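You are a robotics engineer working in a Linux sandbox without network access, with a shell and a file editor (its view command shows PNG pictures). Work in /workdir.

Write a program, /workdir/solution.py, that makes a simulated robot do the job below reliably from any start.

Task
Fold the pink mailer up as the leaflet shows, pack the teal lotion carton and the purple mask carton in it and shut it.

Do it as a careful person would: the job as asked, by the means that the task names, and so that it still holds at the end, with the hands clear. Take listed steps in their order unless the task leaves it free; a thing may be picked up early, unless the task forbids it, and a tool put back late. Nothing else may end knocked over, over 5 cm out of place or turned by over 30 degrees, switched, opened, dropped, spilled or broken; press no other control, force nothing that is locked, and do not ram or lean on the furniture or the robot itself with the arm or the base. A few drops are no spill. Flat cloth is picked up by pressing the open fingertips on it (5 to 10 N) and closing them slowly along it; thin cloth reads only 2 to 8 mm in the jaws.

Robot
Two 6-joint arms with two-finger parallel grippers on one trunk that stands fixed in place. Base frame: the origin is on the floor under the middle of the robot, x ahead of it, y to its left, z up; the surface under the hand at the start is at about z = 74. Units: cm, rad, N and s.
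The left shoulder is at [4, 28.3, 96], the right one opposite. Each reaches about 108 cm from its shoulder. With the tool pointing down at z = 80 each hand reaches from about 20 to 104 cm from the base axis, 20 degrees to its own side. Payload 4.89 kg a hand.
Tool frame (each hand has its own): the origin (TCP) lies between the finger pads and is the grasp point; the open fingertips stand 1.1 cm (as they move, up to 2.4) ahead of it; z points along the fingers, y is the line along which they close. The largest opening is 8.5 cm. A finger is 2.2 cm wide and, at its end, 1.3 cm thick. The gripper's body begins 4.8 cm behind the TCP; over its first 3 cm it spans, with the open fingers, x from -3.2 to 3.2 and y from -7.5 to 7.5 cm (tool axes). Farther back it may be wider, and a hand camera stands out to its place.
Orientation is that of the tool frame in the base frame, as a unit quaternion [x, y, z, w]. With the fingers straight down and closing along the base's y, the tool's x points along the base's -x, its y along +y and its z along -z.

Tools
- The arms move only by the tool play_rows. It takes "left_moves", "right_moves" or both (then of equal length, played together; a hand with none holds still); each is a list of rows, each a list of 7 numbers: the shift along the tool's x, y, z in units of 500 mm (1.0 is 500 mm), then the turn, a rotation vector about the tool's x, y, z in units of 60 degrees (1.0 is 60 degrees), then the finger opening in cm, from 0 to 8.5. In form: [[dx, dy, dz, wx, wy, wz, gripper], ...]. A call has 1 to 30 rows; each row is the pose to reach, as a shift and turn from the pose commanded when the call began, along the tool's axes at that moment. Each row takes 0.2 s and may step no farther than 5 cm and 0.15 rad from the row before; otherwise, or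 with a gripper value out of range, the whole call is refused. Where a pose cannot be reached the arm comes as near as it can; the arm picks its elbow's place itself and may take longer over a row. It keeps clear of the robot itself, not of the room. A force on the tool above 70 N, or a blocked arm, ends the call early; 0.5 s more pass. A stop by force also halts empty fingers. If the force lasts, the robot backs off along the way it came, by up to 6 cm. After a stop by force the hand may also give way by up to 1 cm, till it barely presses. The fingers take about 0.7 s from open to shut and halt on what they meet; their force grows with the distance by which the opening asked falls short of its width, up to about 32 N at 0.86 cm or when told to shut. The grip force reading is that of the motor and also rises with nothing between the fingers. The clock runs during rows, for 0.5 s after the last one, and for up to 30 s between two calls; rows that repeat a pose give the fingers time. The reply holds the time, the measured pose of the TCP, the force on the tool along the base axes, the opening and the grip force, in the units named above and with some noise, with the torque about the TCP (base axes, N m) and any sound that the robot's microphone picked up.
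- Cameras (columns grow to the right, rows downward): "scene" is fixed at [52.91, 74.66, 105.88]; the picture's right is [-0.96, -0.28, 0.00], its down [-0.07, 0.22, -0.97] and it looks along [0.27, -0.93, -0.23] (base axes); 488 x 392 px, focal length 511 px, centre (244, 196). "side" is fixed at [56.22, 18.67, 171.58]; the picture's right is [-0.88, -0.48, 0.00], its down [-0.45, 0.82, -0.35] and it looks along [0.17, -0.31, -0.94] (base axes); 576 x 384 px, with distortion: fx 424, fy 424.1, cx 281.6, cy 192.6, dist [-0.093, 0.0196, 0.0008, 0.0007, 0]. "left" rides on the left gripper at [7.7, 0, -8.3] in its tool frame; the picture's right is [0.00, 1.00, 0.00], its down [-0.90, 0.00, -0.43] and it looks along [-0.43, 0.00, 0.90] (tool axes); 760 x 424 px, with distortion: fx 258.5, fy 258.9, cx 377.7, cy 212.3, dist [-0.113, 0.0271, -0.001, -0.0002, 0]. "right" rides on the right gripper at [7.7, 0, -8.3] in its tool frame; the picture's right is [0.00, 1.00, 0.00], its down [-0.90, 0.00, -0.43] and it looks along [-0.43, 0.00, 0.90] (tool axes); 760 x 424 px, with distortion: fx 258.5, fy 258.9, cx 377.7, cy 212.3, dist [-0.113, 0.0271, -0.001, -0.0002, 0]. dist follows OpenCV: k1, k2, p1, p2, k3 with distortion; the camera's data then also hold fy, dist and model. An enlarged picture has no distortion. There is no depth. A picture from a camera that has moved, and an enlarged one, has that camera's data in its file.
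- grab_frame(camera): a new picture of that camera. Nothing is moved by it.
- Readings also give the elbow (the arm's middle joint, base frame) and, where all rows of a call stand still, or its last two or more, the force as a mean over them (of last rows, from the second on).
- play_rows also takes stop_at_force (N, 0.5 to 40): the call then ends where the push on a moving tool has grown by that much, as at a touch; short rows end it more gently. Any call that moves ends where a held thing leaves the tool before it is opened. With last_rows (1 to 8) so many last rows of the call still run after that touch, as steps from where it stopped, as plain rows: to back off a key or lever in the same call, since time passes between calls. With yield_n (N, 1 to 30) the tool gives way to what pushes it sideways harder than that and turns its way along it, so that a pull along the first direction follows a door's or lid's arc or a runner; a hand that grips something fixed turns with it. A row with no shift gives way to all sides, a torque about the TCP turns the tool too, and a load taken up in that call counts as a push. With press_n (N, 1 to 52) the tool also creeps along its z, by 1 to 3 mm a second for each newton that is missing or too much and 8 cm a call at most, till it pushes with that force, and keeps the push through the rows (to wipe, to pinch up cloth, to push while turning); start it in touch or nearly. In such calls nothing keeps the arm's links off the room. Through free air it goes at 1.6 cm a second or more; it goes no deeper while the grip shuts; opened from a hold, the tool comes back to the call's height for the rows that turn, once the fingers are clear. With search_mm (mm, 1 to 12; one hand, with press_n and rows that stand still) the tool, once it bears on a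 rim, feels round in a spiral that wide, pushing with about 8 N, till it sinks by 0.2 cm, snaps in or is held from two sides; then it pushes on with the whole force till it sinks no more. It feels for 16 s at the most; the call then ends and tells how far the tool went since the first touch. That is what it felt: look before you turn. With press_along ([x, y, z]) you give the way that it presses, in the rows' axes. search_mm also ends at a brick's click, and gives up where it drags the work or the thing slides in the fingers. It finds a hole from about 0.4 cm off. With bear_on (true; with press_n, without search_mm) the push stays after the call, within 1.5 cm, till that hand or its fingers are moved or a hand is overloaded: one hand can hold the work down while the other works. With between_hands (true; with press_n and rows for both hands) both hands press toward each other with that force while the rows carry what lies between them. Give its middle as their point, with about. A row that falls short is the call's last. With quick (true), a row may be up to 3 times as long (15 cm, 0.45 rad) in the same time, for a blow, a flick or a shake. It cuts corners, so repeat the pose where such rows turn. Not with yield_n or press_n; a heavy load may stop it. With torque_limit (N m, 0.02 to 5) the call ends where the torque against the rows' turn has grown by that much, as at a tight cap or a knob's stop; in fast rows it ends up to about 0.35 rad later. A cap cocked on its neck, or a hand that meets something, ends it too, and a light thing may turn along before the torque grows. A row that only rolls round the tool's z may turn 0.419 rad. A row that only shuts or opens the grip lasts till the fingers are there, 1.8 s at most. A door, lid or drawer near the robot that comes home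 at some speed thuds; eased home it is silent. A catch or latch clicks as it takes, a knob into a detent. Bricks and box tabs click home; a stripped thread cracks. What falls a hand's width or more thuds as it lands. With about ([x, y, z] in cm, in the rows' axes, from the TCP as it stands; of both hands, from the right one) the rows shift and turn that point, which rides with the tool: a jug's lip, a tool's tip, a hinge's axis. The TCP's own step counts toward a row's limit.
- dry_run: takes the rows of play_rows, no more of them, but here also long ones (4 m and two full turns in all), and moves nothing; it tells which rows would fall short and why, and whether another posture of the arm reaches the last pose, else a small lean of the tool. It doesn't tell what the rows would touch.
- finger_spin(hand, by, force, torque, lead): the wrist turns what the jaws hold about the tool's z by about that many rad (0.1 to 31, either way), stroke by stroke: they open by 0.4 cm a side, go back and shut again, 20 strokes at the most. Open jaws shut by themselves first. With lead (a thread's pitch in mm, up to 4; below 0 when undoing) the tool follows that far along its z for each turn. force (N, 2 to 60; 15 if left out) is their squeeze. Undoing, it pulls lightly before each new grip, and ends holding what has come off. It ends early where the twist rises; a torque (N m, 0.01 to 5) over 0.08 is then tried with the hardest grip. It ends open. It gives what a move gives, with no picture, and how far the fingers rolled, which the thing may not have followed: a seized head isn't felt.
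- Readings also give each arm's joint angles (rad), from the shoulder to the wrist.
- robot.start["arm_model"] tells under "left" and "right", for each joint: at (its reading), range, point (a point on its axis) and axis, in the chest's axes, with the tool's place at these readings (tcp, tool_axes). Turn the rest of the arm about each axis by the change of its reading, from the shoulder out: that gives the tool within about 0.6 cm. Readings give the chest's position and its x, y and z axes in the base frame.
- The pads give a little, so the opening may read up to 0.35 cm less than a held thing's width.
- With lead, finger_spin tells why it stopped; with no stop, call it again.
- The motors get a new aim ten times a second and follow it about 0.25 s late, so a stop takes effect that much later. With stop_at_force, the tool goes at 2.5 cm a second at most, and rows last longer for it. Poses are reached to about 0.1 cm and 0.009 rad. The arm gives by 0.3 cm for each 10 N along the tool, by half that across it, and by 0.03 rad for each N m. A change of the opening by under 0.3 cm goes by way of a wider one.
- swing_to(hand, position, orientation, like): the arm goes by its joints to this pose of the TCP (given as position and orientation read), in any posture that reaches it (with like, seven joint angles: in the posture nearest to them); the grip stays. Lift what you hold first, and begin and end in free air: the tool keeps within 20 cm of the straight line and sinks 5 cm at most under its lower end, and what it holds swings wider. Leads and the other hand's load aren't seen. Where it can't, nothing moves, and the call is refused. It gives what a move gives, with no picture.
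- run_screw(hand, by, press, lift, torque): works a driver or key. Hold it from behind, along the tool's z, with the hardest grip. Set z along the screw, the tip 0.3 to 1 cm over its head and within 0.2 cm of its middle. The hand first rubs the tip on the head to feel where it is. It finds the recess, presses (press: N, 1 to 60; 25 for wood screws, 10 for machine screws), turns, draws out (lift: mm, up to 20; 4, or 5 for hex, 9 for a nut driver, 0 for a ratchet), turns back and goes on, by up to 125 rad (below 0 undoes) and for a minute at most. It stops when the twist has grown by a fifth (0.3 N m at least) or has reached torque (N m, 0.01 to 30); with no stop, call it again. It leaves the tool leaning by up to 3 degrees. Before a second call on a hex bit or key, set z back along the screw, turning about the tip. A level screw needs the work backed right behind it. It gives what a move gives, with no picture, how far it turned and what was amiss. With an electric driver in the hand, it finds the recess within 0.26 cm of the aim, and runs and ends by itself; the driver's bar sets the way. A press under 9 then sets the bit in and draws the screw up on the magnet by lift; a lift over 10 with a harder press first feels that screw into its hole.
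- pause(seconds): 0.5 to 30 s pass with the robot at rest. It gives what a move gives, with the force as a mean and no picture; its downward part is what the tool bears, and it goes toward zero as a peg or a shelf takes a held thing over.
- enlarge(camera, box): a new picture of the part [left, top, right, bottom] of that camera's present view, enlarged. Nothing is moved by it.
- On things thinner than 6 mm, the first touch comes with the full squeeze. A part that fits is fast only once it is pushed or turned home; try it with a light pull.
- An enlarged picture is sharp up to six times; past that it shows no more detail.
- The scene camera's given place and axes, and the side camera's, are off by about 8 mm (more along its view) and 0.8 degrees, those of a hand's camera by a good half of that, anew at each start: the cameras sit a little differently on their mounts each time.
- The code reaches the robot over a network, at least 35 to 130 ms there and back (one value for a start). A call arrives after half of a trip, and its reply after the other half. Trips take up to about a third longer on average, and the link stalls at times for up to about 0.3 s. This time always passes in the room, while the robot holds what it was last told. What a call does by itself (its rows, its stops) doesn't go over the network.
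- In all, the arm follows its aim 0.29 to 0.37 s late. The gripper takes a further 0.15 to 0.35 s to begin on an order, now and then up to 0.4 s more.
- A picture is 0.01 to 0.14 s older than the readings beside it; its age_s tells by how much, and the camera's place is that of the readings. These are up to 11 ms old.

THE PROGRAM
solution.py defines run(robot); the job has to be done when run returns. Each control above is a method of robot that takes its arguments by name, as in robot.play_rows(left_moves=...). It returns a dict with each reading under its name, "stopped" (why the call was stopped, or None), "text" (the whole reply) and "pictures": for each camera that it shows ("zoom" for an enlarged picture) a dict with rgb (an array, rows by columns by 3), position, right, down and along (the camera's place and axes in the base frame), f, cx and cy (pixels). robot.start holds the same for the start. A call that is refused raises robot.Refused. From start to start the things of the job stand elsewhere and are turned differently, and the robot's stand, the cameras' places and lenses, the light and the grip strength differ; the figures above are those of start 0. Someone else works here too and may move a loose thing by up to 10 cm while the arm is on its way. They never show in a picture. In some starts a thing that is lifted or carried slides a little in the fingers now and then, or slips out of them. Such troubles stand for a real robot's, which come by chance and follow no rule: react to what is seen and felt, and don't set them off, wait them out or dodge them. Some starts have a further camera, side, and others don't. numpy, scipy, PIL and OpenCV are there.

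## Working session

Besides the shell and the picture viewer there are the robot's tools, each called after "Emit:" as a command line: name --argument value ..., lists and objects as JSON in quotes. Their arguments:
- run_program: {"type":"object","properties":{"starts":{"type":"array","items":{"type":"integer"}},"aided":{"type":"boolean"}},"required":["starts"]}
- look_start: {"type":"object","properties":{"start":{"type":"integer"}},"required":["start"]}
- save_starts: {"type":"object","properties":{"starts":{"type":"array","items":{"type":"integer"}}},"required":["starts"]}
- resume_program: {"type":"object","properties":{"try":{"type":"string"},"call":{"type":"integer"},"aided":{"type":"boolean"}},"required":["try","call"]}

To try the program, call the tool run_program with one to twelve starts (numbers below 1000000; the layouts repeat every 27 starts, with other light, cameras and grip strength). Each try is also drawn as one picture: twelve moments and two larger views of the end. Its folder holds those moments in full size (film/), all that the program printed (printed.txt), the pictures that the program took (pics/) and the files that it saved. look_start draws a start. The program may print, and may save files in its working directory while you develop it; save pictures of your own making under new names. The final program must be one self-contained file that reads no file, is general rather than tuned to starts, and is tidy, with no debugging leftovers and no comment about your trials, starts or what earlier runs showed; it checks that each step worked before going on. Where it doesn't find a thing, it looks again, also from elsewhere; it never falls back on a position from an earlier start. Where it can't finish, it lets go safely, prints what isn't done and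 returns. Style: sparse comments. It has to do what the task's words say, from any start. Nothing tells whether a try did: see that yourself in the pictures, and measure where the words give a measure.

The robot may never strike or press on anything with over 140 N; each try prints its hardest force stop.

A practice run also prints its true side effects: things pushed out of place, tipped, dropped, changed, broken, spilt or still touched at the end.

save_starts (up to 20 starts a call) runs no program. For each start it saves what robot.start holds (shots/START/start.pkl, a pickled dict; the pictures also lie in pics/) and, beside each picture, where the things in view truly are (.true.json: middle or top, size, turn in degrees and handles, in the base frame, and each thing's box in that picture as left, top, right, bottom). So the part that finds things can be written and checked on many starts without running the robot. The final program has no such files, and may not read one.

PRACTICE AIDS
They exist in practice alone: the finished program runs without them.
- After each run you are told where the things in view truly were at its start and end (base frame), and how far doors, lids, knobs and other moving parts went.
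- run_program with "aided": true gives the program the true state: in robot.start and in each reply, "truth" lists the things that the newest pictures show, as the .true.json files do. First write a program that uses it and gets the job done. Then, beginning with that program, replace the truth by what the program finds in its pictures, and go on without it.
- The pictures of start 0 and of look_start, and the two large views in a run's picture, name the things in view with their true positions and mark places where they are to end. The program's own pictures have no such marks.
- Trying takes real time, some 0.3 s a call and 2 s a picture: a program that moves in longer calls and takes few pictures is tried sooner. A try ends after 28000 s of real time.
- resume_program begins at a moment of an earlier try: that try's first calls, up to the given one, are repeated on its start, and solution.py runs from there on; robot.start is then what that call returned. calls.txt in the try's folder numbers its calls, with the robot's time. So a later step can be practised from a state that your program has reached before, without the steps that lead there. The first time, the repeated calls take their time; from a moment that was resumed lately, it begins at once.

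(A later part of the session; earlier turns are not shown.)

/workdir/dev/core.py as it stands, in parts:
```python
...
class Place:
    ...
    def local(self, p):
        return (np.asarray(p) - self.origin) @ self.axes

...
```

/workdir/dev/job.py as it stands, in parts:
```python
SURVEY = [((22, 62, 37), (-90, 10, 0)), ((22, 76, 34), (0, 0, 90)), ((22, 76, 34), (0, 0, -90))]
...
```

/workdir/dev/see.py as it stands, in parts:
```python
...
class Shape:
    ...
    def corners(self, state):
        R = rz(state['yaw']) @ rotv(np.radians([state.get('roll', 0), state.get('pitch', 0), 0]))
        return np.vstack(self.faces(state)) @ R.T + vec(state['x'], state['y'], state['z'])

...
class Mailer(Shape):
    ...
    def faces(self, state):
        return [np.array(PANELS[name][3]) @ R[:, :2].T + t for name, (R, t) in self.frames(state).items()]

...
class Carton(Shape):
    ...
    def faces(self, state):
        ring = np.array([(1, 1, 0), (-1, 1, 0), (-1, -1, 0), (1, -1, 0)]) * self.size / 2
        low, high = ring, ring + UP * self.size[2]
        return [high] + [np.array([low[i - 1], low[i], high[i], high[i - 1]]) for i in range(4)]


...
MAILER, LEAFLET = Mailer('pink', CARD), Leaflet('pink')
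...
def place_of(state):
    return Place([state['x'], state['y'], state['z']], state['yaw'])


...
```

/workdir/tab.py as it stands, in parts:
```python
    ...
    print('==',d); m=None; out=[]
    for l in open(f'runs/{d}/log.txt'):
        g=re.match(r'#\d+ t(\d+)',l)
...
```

```bash
cd /workdir; ls runs/067_start4 runs/067_start4/pics | head -80
```

```text
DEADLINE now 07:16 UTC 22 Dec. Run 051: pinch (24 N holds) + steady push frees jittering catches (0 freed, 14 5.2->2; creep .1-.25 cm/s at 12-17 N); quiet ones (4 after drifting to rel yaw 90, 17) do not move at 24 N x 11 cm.
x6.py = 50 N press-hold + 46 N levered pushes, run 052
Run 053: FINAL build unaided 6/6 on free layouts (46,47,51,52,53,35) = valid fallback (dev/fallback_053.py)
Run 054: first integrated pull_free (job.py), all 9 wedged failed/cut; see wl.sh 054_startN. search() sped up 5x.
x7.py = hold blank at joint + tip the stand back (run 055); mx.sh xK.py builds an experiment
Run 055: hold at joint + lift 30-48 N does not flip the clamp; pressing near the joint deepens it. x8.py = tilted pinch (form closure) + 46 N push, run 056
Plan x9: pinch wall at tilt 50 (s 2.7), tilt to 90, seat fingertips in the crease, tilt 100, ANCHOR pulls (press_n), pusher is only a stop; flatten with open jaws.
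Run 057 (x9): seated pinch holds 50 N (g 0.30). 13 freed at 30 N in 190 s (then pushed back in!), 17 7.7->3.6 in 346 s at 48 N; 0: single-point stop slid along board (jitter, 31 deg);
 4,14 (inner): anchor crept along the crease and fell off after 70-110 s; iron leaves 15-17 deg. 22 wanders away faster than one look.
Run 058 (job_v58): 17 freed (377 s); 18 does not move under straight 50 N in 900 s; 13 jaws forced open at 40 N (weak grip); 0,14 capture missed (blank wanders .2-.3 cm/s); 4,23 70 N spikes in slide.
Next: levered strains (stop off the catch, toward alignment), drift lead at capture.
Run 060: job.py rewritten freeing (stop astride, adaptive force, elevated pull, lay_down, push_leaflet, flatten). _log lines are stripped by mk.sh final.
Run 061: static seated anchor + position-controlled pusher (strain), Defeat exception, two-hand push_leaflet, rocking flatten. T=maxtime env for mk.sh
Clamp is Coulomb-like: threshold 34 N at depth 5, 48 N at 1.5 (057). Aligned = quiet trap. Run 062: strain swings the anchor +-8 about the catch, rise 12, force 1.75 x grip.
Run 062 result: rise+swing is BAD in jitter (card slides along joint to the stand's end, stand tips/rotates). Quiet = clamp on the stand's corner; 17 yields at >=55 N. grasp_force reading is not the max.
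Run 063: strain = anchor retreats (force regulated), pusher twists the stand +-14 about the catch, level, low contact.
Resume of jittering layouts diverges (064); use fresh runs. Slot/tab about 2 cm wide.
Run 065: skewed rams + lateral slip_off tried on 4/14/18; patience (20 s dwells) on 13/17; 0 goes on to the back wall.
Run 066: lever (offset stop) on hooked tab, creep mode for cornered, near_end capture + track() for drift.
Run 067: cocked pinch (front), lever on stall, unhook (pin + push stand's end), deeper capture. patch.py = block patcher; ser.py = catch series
runs/067_start4:
calls.txt
film
film.png
job0.pkl
job1.pkl
log.txt
pics
printed.txt
solution.py

runs/067_start4/pics:
000_left.json
000_left.png
000_right.json
000_right.png
000_scene.json
000_scene.png
000_side.json
000_side.png
002_left.json
002_left.png
003_right.json
003_right.png
006_left.json
006_left.png
007_right.json
007_right.png
010_left.json
010_left.png
011_right.json
011_right.png
014_left.json
014_left.png
015_right.json
015_right.png
023_left.json
023_left.png
024_right.json
024_right.png
027_left.json
027_left.png
028_right.json
028_right.png
037_left.json
037_left.png
038_right.json
038_right.png
040_left.json
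040_left.png
041_right.json
041_right.png
054_right.json
054_right.png
081_scene.json
081_scene.png
082_left.json
082_left.png
087_right.json
087_right.png
115_scene.json
115_scene.png
116_left.json
116_left.png
120_right.json
120_right.png
142_scene.json
142_scene.png
143_left.json
143_left.png
147_right.json
147_right.png
163_scene.json
163_scene.png
164_left.json
164_left.png
168_right.json
168_right.png
196_scene.json
196_scene.png
```

```bash
cd /workdir && cat dev/core.py
```

```text
import re

import cv2
import numpy as np
from scipy.spatial.transform import Rotation as Rot

HANDS = ('left', 'right')
HAND = {-1: 'left', 1: 'right'}
UP = np.array([0., 0., 1.])
DOWN = np.diag([-1., 1., -1.])
SHUT, OPEN = 0., 8.5
CARD = .24


class Trouble(Exception):
    """A step went wrong and may be tried again."""


class Defeat(Exception):
    """A step has run out of tries."""


def vec(*v):
    return np.array(v, float)


def unit(v):
    return np.asarray(v, float) / np.linalg.norm(v)


def sin(deg):
    return np.sin(np.radians(deg))


def cos(deg):
    return np.cos(np.radians(deg))


def wrap(deg):
    return (deg + 180) % 360 - 180


def rotv(v):
    return cv2.Rodrigues(np.asarray(v, float))[0]


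def rz(deg):
    return rotv([0, 0, np.radians(deg)])


def turn_between(a, b):
    return Rot.from_matrix(a.T @ b).as_rotvec()


def split(R):
    """Tool orientation as a lean vector and a roll from straight down."""
    axis = np.cross(UP, -R[:, 2])
    size = np.linalg.norm(axis)
    lean = axis / size * np.arctan2(size, -R[2, 2]) if size > 1e-9 else np.zeros(3)
    Z = rotv(-lean) @ R @ DOWN
    return np.r_[lean[:2], np.arctan2(Z[1, 0], Z[0, 0])]


def join(a):
    return rotv([a[0], a[1], 0]) @ rotv([0, 0, a[2]]) @ DOWN


def tip_length(grip):
    return np.sqrt(5.7 ** 2 - max(grip / 2 - .68, 0) ** 2) - 3.31


def tip(point, R, grip=SHUT):
    """Pose that puts the middle of the fingertips at the point."""
    return point - R[:, 2] * tip_length(grip), R, grip


def against(point, normal, R, grip=SHUT):
    """Pose in which the fingertips just touch the face with this outward normal."""
    x, y, z = np.abs(normal @ R)
    return tip(point + normal * (1.1 * x + grip / 2 * y + max(.75 * y, 1.3 * y - .6 * z)), R, grip)


def shifted(pose, by):
    return pose[0] + by, pose[1], pose[2]


def backed(pose, by):
    return shifted(pose, -by * pose[1][:, 2])


def swung(pose, pivot, axis, deg):
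    R = rotv(axis * np.radians(deg))
    return pivot + R @ (pose[0] - pivot), R @ pose[1], pose[2]


def as_row(start, pose):
    shift, turn = (pose[0] - start[0]) @ start[1] / 50, turn_between(start[1], pose[1]) / np.radians(60)
    return [float(v) for v in (*shift, *turn, np.clip(pose[2], SHUT, OPEN))]


class Place:
    """Frame on the table: x to the right (mirrored for side -1), y ahead, z up."""

    def __init__(self, origin, yaw=-90., side=1):
        self.origin, self.yaw, self.side = np.asarray(origin, float), yaw, side
        self.axes = rz(yaw) @ np.diag([side, 1., 1.])

    def on(self, side):
        return Place(self.origin, self.yaw, side)

    def at(self, *p):
        return self.origin + self.axes @ vec(*p)

    def dir(self, *v):
        return self.axes @ vec(*v)

    def local(self, p):
        return (np.asarray(p) - self.origin) @ self.axes

    def tool(self, toward=0., lean=0., roll=0.):
        """Tool leaning toward an azimuth; at roll 0 its camera is on the near side, at 90 toward +x."""
        axis = np.cross(UP, self.dir(cos(toward), sin(toward), 0))
        return rotv(axis * np.radians(lean)) @ rz(self.yaw + 90 + self.side * roll) @ DOWN


class Arms:
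    def __init__(self, robot):
        self.robot, self.last = robot, robot.start
        self.aim = {}
        for h in HANDS:
            grip = self.opening(h)
            self.aim[h] = (*self.pose(h), min(grip, OPEN) if grip > .45 else SHUT)

    def pose(self, h):
        return vec(*self.last[h + '_position']), Rot.from_quat(self.last[h + '_orientation']).as_matrix()

    def opening(self, h):
        return self.last[h + '_opening']

    def fingertips(self, h):
        p, R, grip = self.aim[h]
        return p + R[:, 2] * tip_length(grip)

    def force(self, h):
        return vec(*self.last.get(h + '_mean force', self.last[h + '_ft_force']))

    def rows(self, ways, step, turn):
        now = {h: self.aim[h] for h in ways}
        rows = {h: [] for h in ways}
        for k in range(max(map(len, ways.values()))):
            goal = {h: w[min(k, len(w) - 1)] for h, w in ways.items()}
            ends = {h: (split(now[h][1]), split(goal[h][1])) for h in ways}
            n = max(max(np.linalg.norm(goal[h][0] - now[h][0]) / step, np.linalg.norm(b - a) * 1.15 / turn)
                    for h, (a, b) in ends.items())
            n = max(1, int(np.ceil(n - 1e-6)))
            for h, (a, b) in ends.items():
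                (p, _, g), (q, _, e) = now[h], goal[h]
                rows[h] += [(p + (q - p) * t, join(a + (b - a) * t), g + (e - g) * t) for t in np.arange(1, n + 1) / n]
            now = goal
        return rows

    def move(self, ways, step=3.5, turn=.14, settle=0, carrying=False, **options):
        """Play waypoints (position, orientation, opening) per hand; returns why it stopped, if it did."""
        rows = {h: r + r[-1:] * settle for h, r in self.rows(ways, step, turn).items()}
        while any(rows.values()):
            moves = {h + '_moves': [as_row(self.aim[h], pose) for pose in r[:30]] for h, r in rows.items()}
            self.last = reply = self.robot.play_rows(**moves, **options)
            stopped, played = reply['stopped'], max(map(len, moves.values()))
            if stopped:
                row = re.search(r'row (\d+)', stopped)
                played = min(played, int(row.group(1))) if row else played
            elif any('out of reach' in key for key in reply):
                stopped = 'out of reach'
            for h, r in rows.items():
                goal = r[played - 1]
                self.aim[h] = (*self.pose(h), goal[2]) if stopped or 'press_n' in options else goal
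            if stopped and (carrying or 'left the tool' not in stopped):
                return stopped
            if stopped:
                rows = self.rows({h: r[played - 1:] for h, r in rows.items()}, step * 1.01, turn * 1.01)
            else:
                rows = {h: r[played:] for h, r in rows.items()}

    def rest(self, ways, **options):
        """End in free air, where the measured pose is the commanded one; a press leaves the two apart."""
        self.run(ways, settle=2, **options)
        for h in ways:
            self.aim[h] = (*self.pose(h), self.aim[h][2])

    def run(self, ways, **options):
        stopped = self.move(ways, **options)
        if stopped:
            raise Trouble(f'a move was stopped: {stopped}')

    def go(self, h, *way, **options):
        self.run({h: way}, **options)

    def both(self, left, right, **options):
        self.run({'left': left, 'right': right}, **options)

    def touch(self, h, *way, newtons=3, step=.35):
        return bool(self.move({h: way}, step=step, stop_at_force=newtons))

    def ease(self, h, *way, short=0.):
        """Move slowly through what should be free air, up to this distance from the end."""
        if self.touch(h, *way, newtons=5, step=1) and np.linalg.norm(self.aim[h][0] - way[-1][0]) > short:
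            raise Trouble(f'the {h} hand met something unexpected')

    def reaches(self, h, *way):
        rows = self.rows({h: way}, 60, .8)[h]
        try:
            return 'every row is in reach' in self.robot.dry_run(**{h + '_moves': [as_row(self.aim[h], r) for r in rows]})['text']
        except self.robot.Refused:
            return False

    def grip(self, h, opening):
        self.go(h, (*self.aim[h][:2], opening), settle=1)
        return self.opening(h)

    def shift(self, h, by, **options):
        return self.go(h, shifted(self.aim[h], by), **options)

    def wait(self, seconds):
        self.last = self.robot.pause(seconds=seconds)

    def bear(self, h, newtons):
        """Press straight down and keep pressing."""
        along = [float(v) for v in -UP @ self.aim[h][1]]
        self.go(h, self.aim[h], settle=6, press_n=newtons, press_along=along, bear_on=True)
```

```bash
cd /workdir && ls runs/067_start4/pics | grep png | tail -30 | tr '\n' ' '; grep -n "NOTE unhook" -A3 runs/067_start4/log.txt | cut -c1-200 | head; sed -n 1,60p dev/see.py
```

```text
220_right.png 223_right.png 227_left.png 228_right.png 231_left.png 232_right.png 239_left.png 240_right.png 263_scene.png 264_right.png 268_left.png 269_right.png 271_left.png 272_right.png 280_left.png 281_right.png 308_scene.png 309_right.png 313_left.png 314_right.png 316_left.png 317_right.png 325_left.png 326_right.png 352_scene.png 353_right.png 357_left.png 358_right.png 360_left.png 361_right.png 298:  NOTE unhook side -1 tab 4.0 travel 9.4 t 335
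299-#213 t338 unhook:1201 l[88.  15.3 78. ] lF[ 8. 30. -1.]g0.00 rF[ -8. -11.  40.]g0.01 | [64.6, -1.8, 74.2] -6 t0 rt=-2 ri=5   
300-  PULL 0 0:2.0 P31,11,7,-1 A40 -8
301-#214 t339 unhook:1201 l[88.  14.6 78.2] lF[ 6. 32.  1.]g0.00 rF[ -8. -18.  39.]g0.01 | [64.8, -1.7, 74.2] -7 t0 rt=-2 ri=4   
--
354:  NOTE unhook side -1 tab 4.1 travel 9.4 t 399
355-#251 t402 unhook:1201 l[86.  14.4 78. ] lF[10. 33. -1.]g0.00 rF[-10. -14.  40.]g0.01 | [62.8, -2.9, 74.2] -5 t0 rt=-2 ri=7   
356-  PULL 0 0:2.0 P33,14,8,-1 A40 -10
357-#252 t403 unhook:1201 l[86.  14.1 78.1] lF[12. 39. -1.]g0.00 rF[-11. -20.  40.]g0.01 | [62.8, -3.1, 74.2] -5 t0 rt=-2 ri=7   
--


def mirrored(half):
    return half + [(-x, y) for x, y in half[::-1]]


def mailer_panels():
    """Name: (parent, point on the crease, way out from it, outline in the flat blank)."""
    panels = {
        'base': (None, None, None, mirrored([(8.82, -5.15), (8.82, 5.15)])),
        'front': ('base', (0, -5.15), (0, -1), mirrored([(8.6, -5.15), (8.6, -11.27), (1.2, -11.27), (.4, -10.4)])),
        'back': ('base', (0, 5.15), (0, 1), mirrored([(8.6, 5.15), (8.6, 11.3)])),
        'lid': ('back', (0, 11.24), (0, 1), mirrored([(7.8, 11.24), (7.8, 21.25)])),
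        'flap': ('lid', (0, 21.2), (0, 1), mirrored([(7.35, 21.2), (7.3, 24.9), (7., 25.7), (6.4, 26.25), (5.5, 26.5)]))}
    ear = [(8.49, 5.5), (12.9, 5.5), (13.3, 5.9), (13.3, 9.5), (10.8, 10.9), (8.49, 11.1)]
    wing = [(7.7, 11.45), (9.1, 11.75), (10.4, 12.6), (11.7, 13.95), (12.95, 15.7), (12.95, 18.65), (7.7, 20.55)]
    for side, name in HAND.items():
        for part, parent, outline in (
                ('front ear', 'front', [(x, -y) for x, y in ear]), ('back ear', 'back', ear), ('wing', 'lid', wing),
                ('outer', 'base', [(8.82, -5.27), (15, -5.27), (15, 5.27), (8.82, 5.27)]),
                ('top', name + ' outer', [(14.92, -4.92), (15.6, -4.92), (15.6, 4.92), (14.92, 4.92)]),
                ('inner', name + ' top', [(15.6, -4.92), (21.47, -4.62), (21.47, 4.62), (15.6, 4.92)])):
            panels[f'{name} {part}'] = parent, (side * outline[0][0], 0), (side, 0), [(side * x, y) for x, y in outline]
    return panels


PANELS = mailer_panels()


class Shape:
    """Flat faces whose place follows from a state: x, y, z, yaw, pitch, roll and crease angles."""

    def __init__(self, colour, thickness=0.):
        self.colour, self.thickness = colour, thickness
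        faces = self.faces({})
        self.first = np.cumsum([0] + [len(f) for f in faces[:-1]])
        marks = [(k, first + i, first + (i + 1) % len(face), t)
                 for k, (face, first) in enumerate(zip(faces, self.first)) for i in range(len(face))
                 for t in np.linspace(0, 1, int(np.linalg.norm(face[(i + 1) % len(face)] - face[i]) / .45) + 1, endpoint=False)]
        self.face, self.start, self.end, self.part = (np.array(column) for column in zip(*marks))

    def corners(self, state):
        R = rz(state['yaw']) @ rotv(np.radians([state.get('roll', 0), state.get('pitch', 0), 0]))
        return np.vstack(self.faces(state)) @ R.T + vec(state['x'], state['y'], state['z'])

    def rim(self, state):
        corners = self.corners(state)
        return corners[self.start] + self.part[:, None] * (corners[self.end] - corners[self.start])

    def skin(self, state, view):
        """Shift from each rim point to the surface that the camera sees, and the rim's direction."""
        corners = self.corners(state)
        a, b, c = (corners[self.first + i] for i in range(3))
        normals = np.cross(b - a, c - a)
        normals *= (np.sign(((view.position - a) * normals).sum(1)) / np.linalg.norm(normals, axis=1))[:, None]
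        return normals[self.face] * self.thickness / 2, corners[self.end] - corners[self.start]

    def silhouette(self, pixels, size, scale=1):
        mask = np.zeros([n * scale for n in size], np.uint8)
        fixed = np.round(((np.clip(pixels, -999, 1999) + .5) * scale - .5) * 8).astype(np.int32)
```

View /workdir/runs/067_start4/film.png

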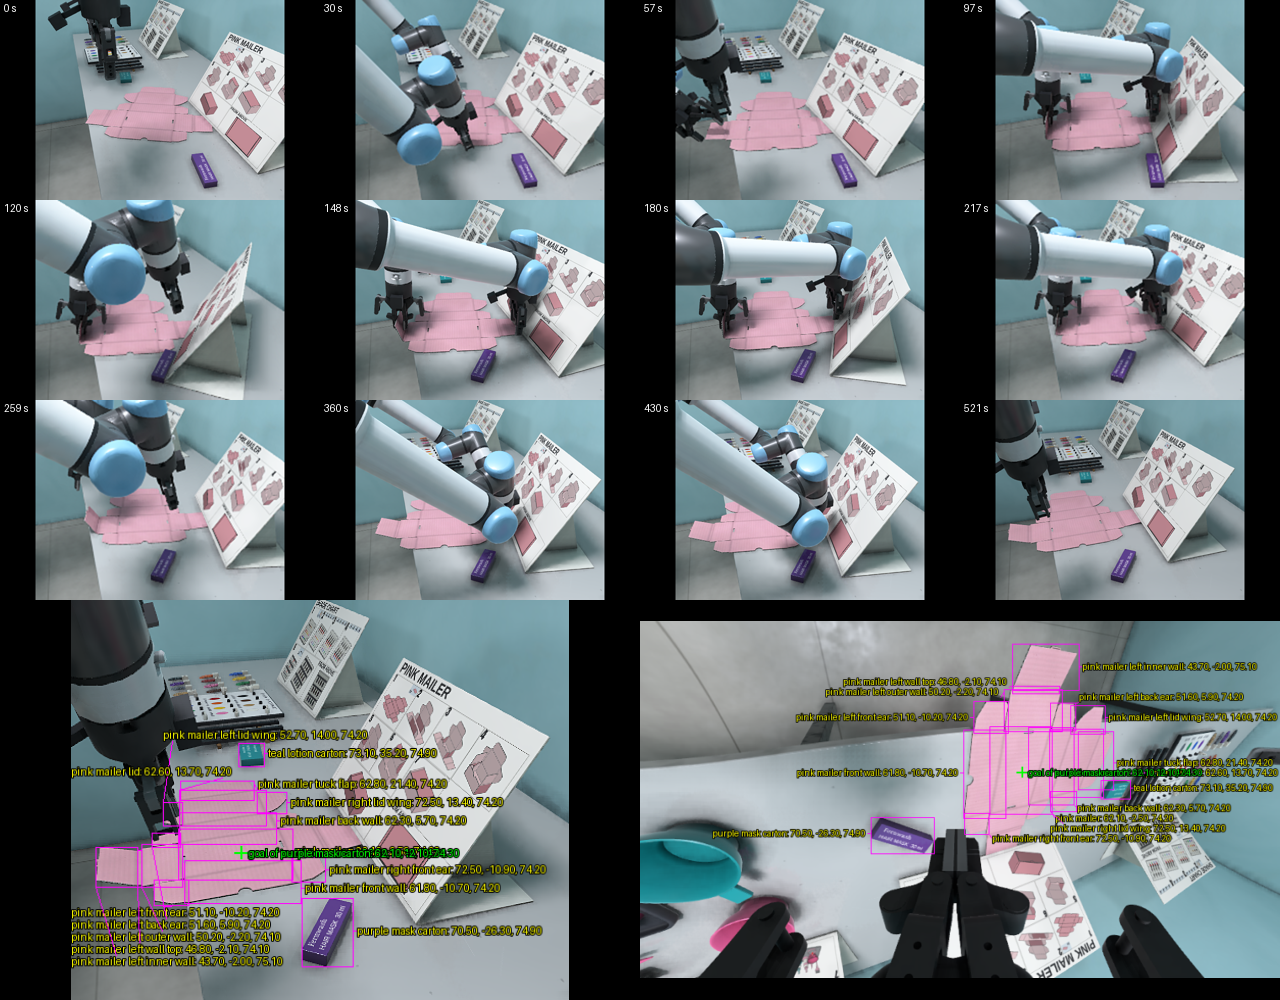

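```bash
cd /workdir && cat ser.py; cat dev/dbg.py; sed -n 1,140p dev/job.py
```

```text
import sys,re
for d in sys.argv[1:]:
    t=0;o=[];m=0
    for l in open(d+'/log.txt'):
        g=re.match(r'#\d+ t(\d+)',l)
        if g:t=int(g[1])
        g=re.match(r'\s+SEE True n\d.*?s \[(\S+) (\S+)\] (\S+)',l)
        if g:m=float(g[3])
        g=re.match(r'\s+LEAF True \[.*?\] \[(\S+) (\S+)\] (\S+) +\[ *(\S+) +(\S+) *\]',l)
        if g and t:o.append(f't{t}:{float(g[4]):.0f}/{float(g[5]):.1f}|{(float(g[3])-m+180)%360-180:.0f}')
    print(d[5:],' '.join(o)[:300])


# ---- debug layer
import sys as _sys, pickle as _pickle, time as _time
np.set_printoptions(precision=2, suppress=True, linewidth=170)
_LOG=open('log.txt','w',buffering=1); _T={}; _CALLS=[0]; _NOW=[0]
_SH={'front wall':'F','back wall':'B','lid':'L','tuck flap':'T','right front ear':'rfe','left front ear':'lfe','right back ear':'rbe','left back ear':'lbe','right outer wall':'ro','left outer wall':'lo','right wall top':'rt','left wall top':'lt','right inner wall':'ri','left inner wall':'li','left lid wing':'lw','right lid wing':'rw'}
_ME={'front':'F','back':'B','lid':'L','flap':'T','right front ear':'rfe','left front ear':'lfe','right back ear':'rbe','left back ear':'lbe','right outer':'ro','left outer':'lo','right top':'rt','left top':'lt','right inner':'ri','left inner':'li','left wing':'lw','right wing':'rw'}
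def _log(*a): print(*a,file=_LOG)
def _truth(r):
    t=r.get('truth') or []
    if isinstance(t,dict): t=t.get('things',t)
    return {x['name'].replace('pink mailer ',''):x for x in t}
def _tstr(T):
    m=T.get('pink mailer')
    return (f"{m['centre']} {m['yaw']:.0f} t{m['tilt']:.0f} " if m else '')+' '.join(f"{s}={T[k]['now']:.0f}" for k,s in _SH.items() if k in T and abs(T[k]['now'])>.9)
def _cstr(T): return ' '.join(f"{k[:4]}{v['centre']}{v['yaw']:.0f}t{v['tilt']:.0f}" for k,v in T.items() if 'carton' in k)
def _where():
    f=_sys._getframe(2)
    while f and not isinstance(f.f_locals.get('self'),Job): f=f.f_back
    return f'{f.f_code.co_name}:{f.f_lineno}' if f else '?'
class _Spy:
    def __init__(s,r): s._r=r; s.start=r.start; s.Refused=r.Refused
    def __getattr__(s,n):
        def call(**k):
            if _CALLS[0]>MAXCALLS or _NOW[0]>MAXTIME: raise SystemExit('call limit')
            _CALLS[0]+=1; r=getattr(s._r,n)(**k); T=_truth(r); _NOW[0]=r.get('time',_NOW[0])
            if n=='grab_frame': _T.update(T)
            elif n=='dry_run': _log(f'#{_CALLS[0]} dry',_where(),*k,r['text'][:110].replace('\n',' '))
            elif n!='enlarge':
                w=_where(); f=' '.join(f"{h[0]}F{np.round(r.get(h+'_mean force',r[h+'_ft_force']),0)}g{r[h+'_opening']:.2f}" for h in HANDS)
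                z=' '.join(f"{h[0]}{np.round(r[h+'_position'],1)}" for h in HANDS if h+'_moves' in k)
                _log(f"#{_CALLS[0]} t{r['time']:.0f} {w} {z} {f} | {_tstr(T)}",_cstr(T) if w[:3] in('pic','par','put') else '',r.get('heard') or '',('STOP '+r['stopped'][:90]) if r['stopped'] else '',*[x[:60] for x in r if 'reach' in x])
            return r
        return call
_fit=fit; _Q=[]
def fit(shape,views,guess,spread,*a,**k):
    st,q=_fit(shape,views,guess,spread,*a,**k); _Q.append(round(float(q),2)); return st,q
def _mstr(m): return f"[{m['x']:.2f} {m['y']:.2f}] {wrap(m['yaw']):.1f} "+' '.join(f"{s}={m[k]:.0f}" for k,s in _ME.items() if abs(m.get(k,0))>.9)
def _wrap(name,after):
    old=getattr(Job,name)
    def new(self,*a,**k):
        _Q.clear(); t=_time.time(); r=old(self,*a,**k); after(self,r,a,_time.time()-t); return r
    setattr(Job,name,new)
def _m(self,r,a,dt):
    _log(f'  SEE {r} n{len(a[0])} q{_Q} {dt:.1f}s',_mstr(self.mailer),'\n   TRUE',_tstr(_T))
def _c(self,r,a,dt):
    c=self.cartons[a[0]]; t=_T.get(a[0].name,{})
    _log(f"  SEE {a[0].colour} {r} q{_Q} [{c['x']:.2f} {c['y']:.2f}] {c['yaw']:.1f} TRUE",t.get('centre'),t.get('yaw'))
_wrap('see_leaflet',lambda s,r,a,dt:_log('  LEAF',r,_Q,s.leaflet and _mstr(s.leaflet),s.catch() and np.round(s.catch(),1))); _wrap('see_mailer',_m); _wrap('see_carton',_c)
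_wrap('survey',lambda s,r,a,dt:_log('  SURVEY',_Q,_mstr(s.mailer),'edge',round(s.edge,2),'centre',s.spot.origin[1],*[c.mount for c in s.cameras.values()]))
def _snap(job,h):
    job.robot.grab_frame(camera='scene'); v=job.look(h); st,q=_fit(MAILER,v,job.mailer,looseness(job.mailer))
    return f'  SNAP #{_CALLS[0]} q{q:.2f} {_mstr(st)} TRUE {_tstr(_T)}'
_print=print; _NP=[0]
def print(*a,**k):
    _print(*a,**k)
    if 'file' not in k: _print('PRINT',*a,file=_LOG)
def _save(job,k):
    d={n:v for n,v in job.__dict__.items() if n in('top','mailer','edge','clutter','leaflet','home')}
    d['cams']={h:(c.mount,c.white) for h,c in job.cameras.items()}; d['cartons']={c.colour:v for c,v in job.cartons.items()}
    d['spot']=job.spot and (job.spot.origin,job.reversed.origin); _pickle.dump(d,open(f'job{k}.pkl','wb'))
_run=run
def run(robot):
    steps=Job.steps
    def some(job):
        if RESUME:
            d=_pickle.loads(RESUME); cams=d.pop('cams'); job.__dict__.update(d)
            for h,(m,w) in cams.items(): job.cameras[h].mount,job.cameras[h].white=m,w
            job.cartons={c:d['cartons'][c.colour] for c in (TEAL,PURPLE) if c.colour in d['cartons']}
            job.spot,job.reversed=Place(d['spot'][0],-90),Place(d['spot'][1],90); job.locate()
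        for k,(what,step) in enumerate(steps(job)):
            if FIRST<=k<=LAST:
                _save(job,k); _log(f'=== step {k} {what} after call {_CALLS[0]}'); yield what,step
        _save(job,LAST+1)
    Job.steps=some
    _run(_Spy(robot))


SURVEY = [((22, 62, 37), (-90, 10, 0)), ((22, 76, 34), (0, 0, 90)), ((22, 76, 34), (0, 0, -90))]
SECOND_SURVEY = [((36, 60, 40), (-90, 15, 0)), ((13, 64, 41), (-90, 15, 0)), ((34, 72, 37), (0, 0, 90))]
PRESS_POINTS = [(18.5, 0), (-18.5, 0), (12, 0), (-12, 0), (0, -8.5), (6, -8.5), (-6, -8.5), (0, 23.5),
                (5, 18.5), (-5, 18.5), (0, 13), (6, 8), (-6, 8), (6, 0), (-6, 0)]
MIDDLE = (0, 4.5, 0)
COCKED = 2.9
HANDLES = {'front': 5.5, 'left inner': 2.5, 'right inner': 2.5}
BOARD_POSES = [(0, 0, 1), (0, 23, 2.6), (22, 0, 1.4), (40, 0, 1.6)]
FREE = {'x': 9, 'y': 9, 'yaw': 20}
ROLLED = {'outer': 90, 'top': 84, 'inner': 96, 'front ear': 90, 'back ear': 90}
LIDS = [{'lid': a, 'flap': b} for a, b in ((90, 88), (0, 45), (30, 50), (58, 65), (0, 0), (25, 0), (55, 0))]


def flap_crease(lid):
    return vec(5.3 - 9.96 * sin(lid), 6.22 + 9.96 * cos(lid))


def on_wall(frame, out, up, tilt, grip=SHUT):
    """Pose with the jaws astride a wall that stands at this tilt on the frame's x axis."""
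    return (*tip(frame.at(0, -out, up), frame.tool(-90, 90 - tilt, 90))[:2], grip)


def on_board(leaflet, along, height, lean, twist=0., grip=SHUT):
    """Pose with the fingertips against the leaflet's board."""
    board, slope = place_of(leaflet), LEAFLET.slope
    normal = board.dir(0, -sin(slope), cos(slope))
    point = board.at(along, height * cos(slope), .4 + height * sin(slope))
    return against(point, normal, rotv(normal * np.radians(-twist)) @ board.tool(-90, lean), grip)


def within_reach(side, p):
    return np.hypot(p[0] - 4, p[1] + 28.3 * side) < 91


def on_side(side, angles):
    return {f'{HAND[side]} {part}': angle for part, angle in angles.items()}


def looseness(state):
    """How far each entry of the mailer's state may be from what is expected."""
    spread = dict(FREE)
    for wall in ('front', 'back'):
        if state.get(wall):
            spread[wall] = 8
            spread.update({f'{h} {wall} ear': 12 for h in HANDS if not state.get(h + ' outer')})
    if state.get('back'):
        spread.update({part: 12 if abs(state.get(part, 0)) > 20 else 2 for part in ('lid', 'flap', 'left wing', 'right wing')})
    spread.update({h + ' outer': 4 for h in HANDS if state.get(h + ' outer')})
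    spread.update({h + ' inner': 10 for h in HANDS if state.get(h + ' inner') and not state.get(h + ' outer')})
    return spread


def near(a, b, distance, angle):
    return np.linalg.norm((a.origin - b.origin)[:2]) < distance and abs(wrap(a.yaw - b.yaw)) < angle


class Job:
    def __init__(self, robot):
        self.robot, self.arms = robot, Arms(robot)
        self.cameras = {h: Camera() for h in HANDS}
        self.top, self.cartons, self.strength, self.speed, self.seen = 74., {}, 56, np.zeros(3), 0.
        self.spot = self.mailer = self.leaflet = self.taken = self.grasp = None

    # Looking

    def look(self, *hands):
        return [View(self.robot.grab_frame(camera=h)['pictures'][h], self.cameras[h]) for h in hands or HANDS]

    def tour(self, stops):
        views, floor = [], Place([0, 0, self.top])
        for point, lean in stops:
            self.arms.both(*([tip(floor.on(side).at(*point), floor.on(side).tool(*lean))] for side in HAND), step=4.5, settle=2)
            views += self.look()
        return views

    def survey(self):
        """Find the blank, calibrate both hand cameras on its outline, then find the rest."""
        anywhere = {'x': 78, 'y': 0, 'z': self.top, 'yaw': 0}
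        for stops in (SURVEY, SECOND_SURVEY, SURVEY):
            views = self.tour(stops)
            for camera in self.cameras.values():
                camera.mount = np.zeros(6)
            guess = search(MAILER, views, anywhere, np.arange(52, 102, 2.5), np.arange(-40, 41, 2.5), np.arange(0, 360, 10))
            self.mailer, quality = fit(MAILER, views, guess, FREE, calibrate=True)
            self.edge = table_edge(views, self.top)
            if quality > .65 and self.edge:
                break
        else:
            raise Trouble('the flat mailer or the table edge is not found')
        self.see_leaflet(views)
        self.home = self.leaflet and dict(self.leaflet)
        known = Plan.cover(MAILER, self.mailer)
        for carton in (TEAL, PURPLE):
            self.cartons[carton] = anywhere
            self.find_carton(carton, views)
            known |= Plan.cover(carton, self.cartons[carton])
        self.clutter = Plan.clutter(views, self.top, known) & (Plan.x > self.edge + 1)
        blocked = Plan.y[self.clutter & (Plan.x < self.edge + 28) & (Plan.distance(known) > 4)]
        right, left = blocked[blocked < -15].max(initial=-75), blocked[blocked > 15].min(initial=75)
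        centre = np.clip(0, right + 41, left - 41) if left - right > 82 else (left + right) / 2
        self.spot = Place([self.edge + 7.6, centre, self.top], -90)
        self.reversed = Place([max(self.edge + 12.5, 72.5), centre, self.top], 90)

    def see_leaflet(self, views):
        guess = self.leaflet or {'x': self.edge + 43, 'y': 0, 'z': self.top, 'yaw': -90}
        xs, ys = (np.arange(-r, r + 1, 1.5) for r in ((12, 12) if self.leaflet else (19.5, 42)))
        guess = search(LEAFLET, views, guess, guess['x'] + xs, guess['y'] + ys, guess['yaw'] + np.arange(-45, 46, 5))
        found, quality = fit(LEAFLET, views, guess, FREE)
        if quality > .5:
            self.leaflet = found
        return quality > .5

    def see_carton(self, carton, views, radius):
        state = self.cartons[carton]
        for wide in (False, True):
            if wide:
                xs, ys = (np.arange(max(state[k] - radius, a), min(state[k] + radius, b), 1.5) for k, a, b in (('x', 50, 112), ('y', -62, 62)))
                state = search(carton, views, state, xs, ys, np.arange(0, 180, 15))
            found, quality = fit(carton, views, state, FREE, reaches=(9, 6, 4, 3, 3))
            if quality > .45 and agreement(carton, views, found) > 9:
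                self.cartons[carton] = found
                return True
        return False

    def find_carton(self, carton, views):
        if not (self.see_carton(carton, views, 70) or any(self.see_carton(carton, self.tour(s), 70) for s in (SECOND_SURVEY, SURVEY))):
            raise Trouble(f'the {carton.name} is not found')

    def see_mailer(self, views, options=({},), radius=14, good=.55):
        """Fit each set of crease angles and keep the one that the pictures bear out, the first if in doubt."""
        for wide in (False, True):
            fits = []
            for option in options:
                guess = {**self.mailer, **option}
                if wide:
                    steps, turn = np.arange(-radius, radius + 1, 2.), 48 if radius < 30 or guess.get('back') else 180
                    guess = search(MAILER, views, guess, guess['x'] + steps, guess['y'] + steps, guess['yaw'] + np.arange(-turn, turn + 1, 6))
                state, quality = fit(MAILER, views, guess, looseness(guess))
```

```bash
cd /workdir && grep -n "LEAF\|NOTE held" runs/067_start13/log.txt | head -8 | cut -c1-200; grep -n "take_wall\|track\|NOTE draw\|slide" runs/067_start49/log.txt | sed -n 30,75p | cut -c1-170
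```

```text
5:  LEAF True [0.86] [97.29 9.89] -89.9  [16.9  5.1]
23:  LEAF True [0.89] [82.28 5.65] -101.5  [17.   5.3]
39:  LEAF True [0.89] [83.83 5.13] -101.6  [16.9  5.3]
40:  NOTE held left t 62 [56. -0.] [ 4.4 -0. ] skew 35 [-6.3 25. ] str 56
82:  LEAF True [0.86] [78.42 11.61] -93.5  [16.8  5.6]
83:  NOTE held left t 121 [55.  7.] [-2.8  0.1] skew 33 [-6. 25.] str 44
125:  LEAF True [0.83] [73.11 17.89] -83.1  [16.7  5.7]
126:  NOTE held left t 195 [51.  8.] [-2.9 -0. ] skew 30 [-5.9 25.1] str 30
86:#80 t149 take_wall:1005 r[48.7 -3.3 85.1] lF[-0.  0. -1.]g0.00 rF[ 0.  1. -0.]g8.53 | [60.8, -1.7, 74.3] -58 t1    
89:#83 t151 take_wall:1010 r[52.8 -2.4 76.3] lF[-0.  0. -0.]g0.00 rF[ 0.  0. -0.]g8.53 | [62.1, -1.4, 74.3] -58 t1 F=-1   
90:#84 t154 take_wall:1011 r[51.9 -2.1 76.4] lF[1. 0. 0.]g0.00 rF[-45. -22. -24.]g0.94 | [64.6, 0.2, 74.3] -60 t1    STOP stopped in row 9 (right hand): the force on the 
99:  NOTE draw front 13.0 [0.53 0.06]
100:#91 t172 slide:1287 l[85.1 14.7 87.9] r[ 80.4 -16.2  87.8] lF[ 1. -0. -0.]g0.00 rF[1. 0. 0.]g0.00 | [74.5, 0.8, 74.3] -61 t1 L=1 T=-2   
103:#94 t174 slide:1294 l[89.4 15.  79.4] r[ 85.1 -15.9  79.3] lF[-1.  0. -0.]g0.00 rF[-1. -0. -0.]g0.00 | [75.7, 0.9, 74.3] -61 t1 L=1 T=-2   
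104:#95 t176 slide:1295 l[89.5 15.  77.4] r[ 85.1 -15.9  77.4] lF[1. 1. 0.]g0.00 rF[-0.  0.  0.]g0.00 | [76.6, 0.9, 74.3] -61 t1 L=1 T=-2 ro=-1   
105:#96 t178 slide:1297 l[89.5 15.2 77.1] r[ 85.2 -16.   76.8] lF[-1.  0.  5.]g0.00 rF[4. 1. 6.]g0.00 | [77.3, 1.0, 74.3] -63 t1 L=2 T=-2 lbe=2 ro=-3 ri=1   
106:#97 t184 slide:1298 l[68.2 15.  76.7] r[ 63.5 -16.2  76.8] lF[ 7.  2. 12.]g0.00 rF[ 6.  0. 14.]g0.00 | [61.2, 1.0, 74.3] -69 t1 L=2 ro=-3 ri=1   
107:#98 t188 slide:1298 l[60.8 14.9 76.7] r[ 56.2 -16.3  76.8] lF[ 6.  1. 12.]g0.00 rF[ 5. -2. 15.]g0.00 | [54.0, 0.9, 74.3] -68 t1 L=2 ro=-3 ri=2   
108:#99 t190 slide:1300 l[60.5 14.8 86.9] r[ 56.  -16.3  87.2] lF[ 1.  0. -0.]g0.00 rF[-1. -0. -0.]g0.00 | [54.9, 0.9, 74.2] -68 t1 L=1 ro=-1   
113:  NOTE draw front -1.7 [0.47 0.03]
114:#103 t198 take_wall:1005 r[48.2  2.8 85.2] lF[ 0. -0. -0.]g0.00 rF[ 0.  0. -0.]g8.49 | [61.9, 1.1, 74.2] -72 t1 lfe=1 ro=-1   
117:#106 t200 take_wall:1010 r[54.4  3.4 76. ] lF[1. 1. 0.]g0.00 rF[0. 0. 0.]g8.49 | [64.0, 1.0, 74.2] -73 t1 lfe=1 ro=-1   
118:#107 t202 take_wall:1011 r[52.6  2.8 76. ] lF[-0. -1.  1.]g0.00 rF[-5. -1.  0.]g2.81 | [65.3, 1.0, 74.3] -73 t1 lfe=1 ro=-1   STOP stopped in row 7 (right hand): the 
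```

```bash
cd /workdir && cat > geo.py <<'E'
import sys,re,numpy as np,cv2
exec(open('dev/core.py').read()+open('dev/see.py').read())
tiles=[]
for d in sys.argv[1:]:
    d,_,k=d.partition(':'); k=int(k or 0)
    st=[];m=None
    for l in open(f'runs/{d}/log.txt'):
        g=re.match(r'\s+SEE True n\d.*?s \[(\S+) (\S+)\] (\S+)',l) or re.match(r'\s+SURVEY \[.*?\] \[(\S+) (\S+)\] (\S+)',l)
        if g:m=dict(x=float(g[1]),y=float(g[2]),z=74.12,yaw=float(g[3]))
        g=re.match(r'\s+LEAF True \[.*?\] \[(\S+) (\S+)\] (\S+)',l)
        if g:
            lf=dict(x=float(g[1]),y=float(g[2]),z=74,yaw=float(g[3]))
            if m: st.append((m,lf))
    m,lf=st[min(k,len(st)-1)]
    im=np.full((330,420,3),255,np.uint8); P=place_of(lf); s=6
    px=lambda p:(int(210+s*p[0]),int(80-s*p[1]))
    cv2.rectangle(im,px((-21,0)),px((21,12)),(200,200,200),-1)
    C=MAILER.corners(m)
    for f,first in zip(MAILER.faces({}),MAILER.first):
        cv2.polylines(im,[np.array([px(P.local(c)) for c in C[first:first+len(f)]])],True,(180,0,200),1)
    cv2.putText(im,f'{d}:{k}',(3,322),0,.5,(0,0,0),1)
    tiles.append(im)
while len(tiles)%3: tiles.append(tiles[0]*0)
cv2.imwrite('m.png',np.vstack([np.hstack(tiles[i:i+3]) for i in range(0,len(tiles),3)]))
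E
python3 geo.py 066_start0:0 067_start6:0 067_start13:0 067_start17:0 067_start22:0 058_start23:0 067_start4:0 067_start14:0 067_start18:0 2>&1 | tail -3; ls -d runs/*start0 runs/*start23 runs/*start40 runs/*start50 runs/*start27 2>/dev/null | tail -12 | tr '\n' ' '
```

```text
runs/060_start23 runs/061_start0 runs/061_start23 runs/062_start0 runs/062_start23 runs/063_start0 runs/063_start23 runs/065_start0 runs/065_start23 runs/066_start0 runs/066_start23 runs/066_start40 
```

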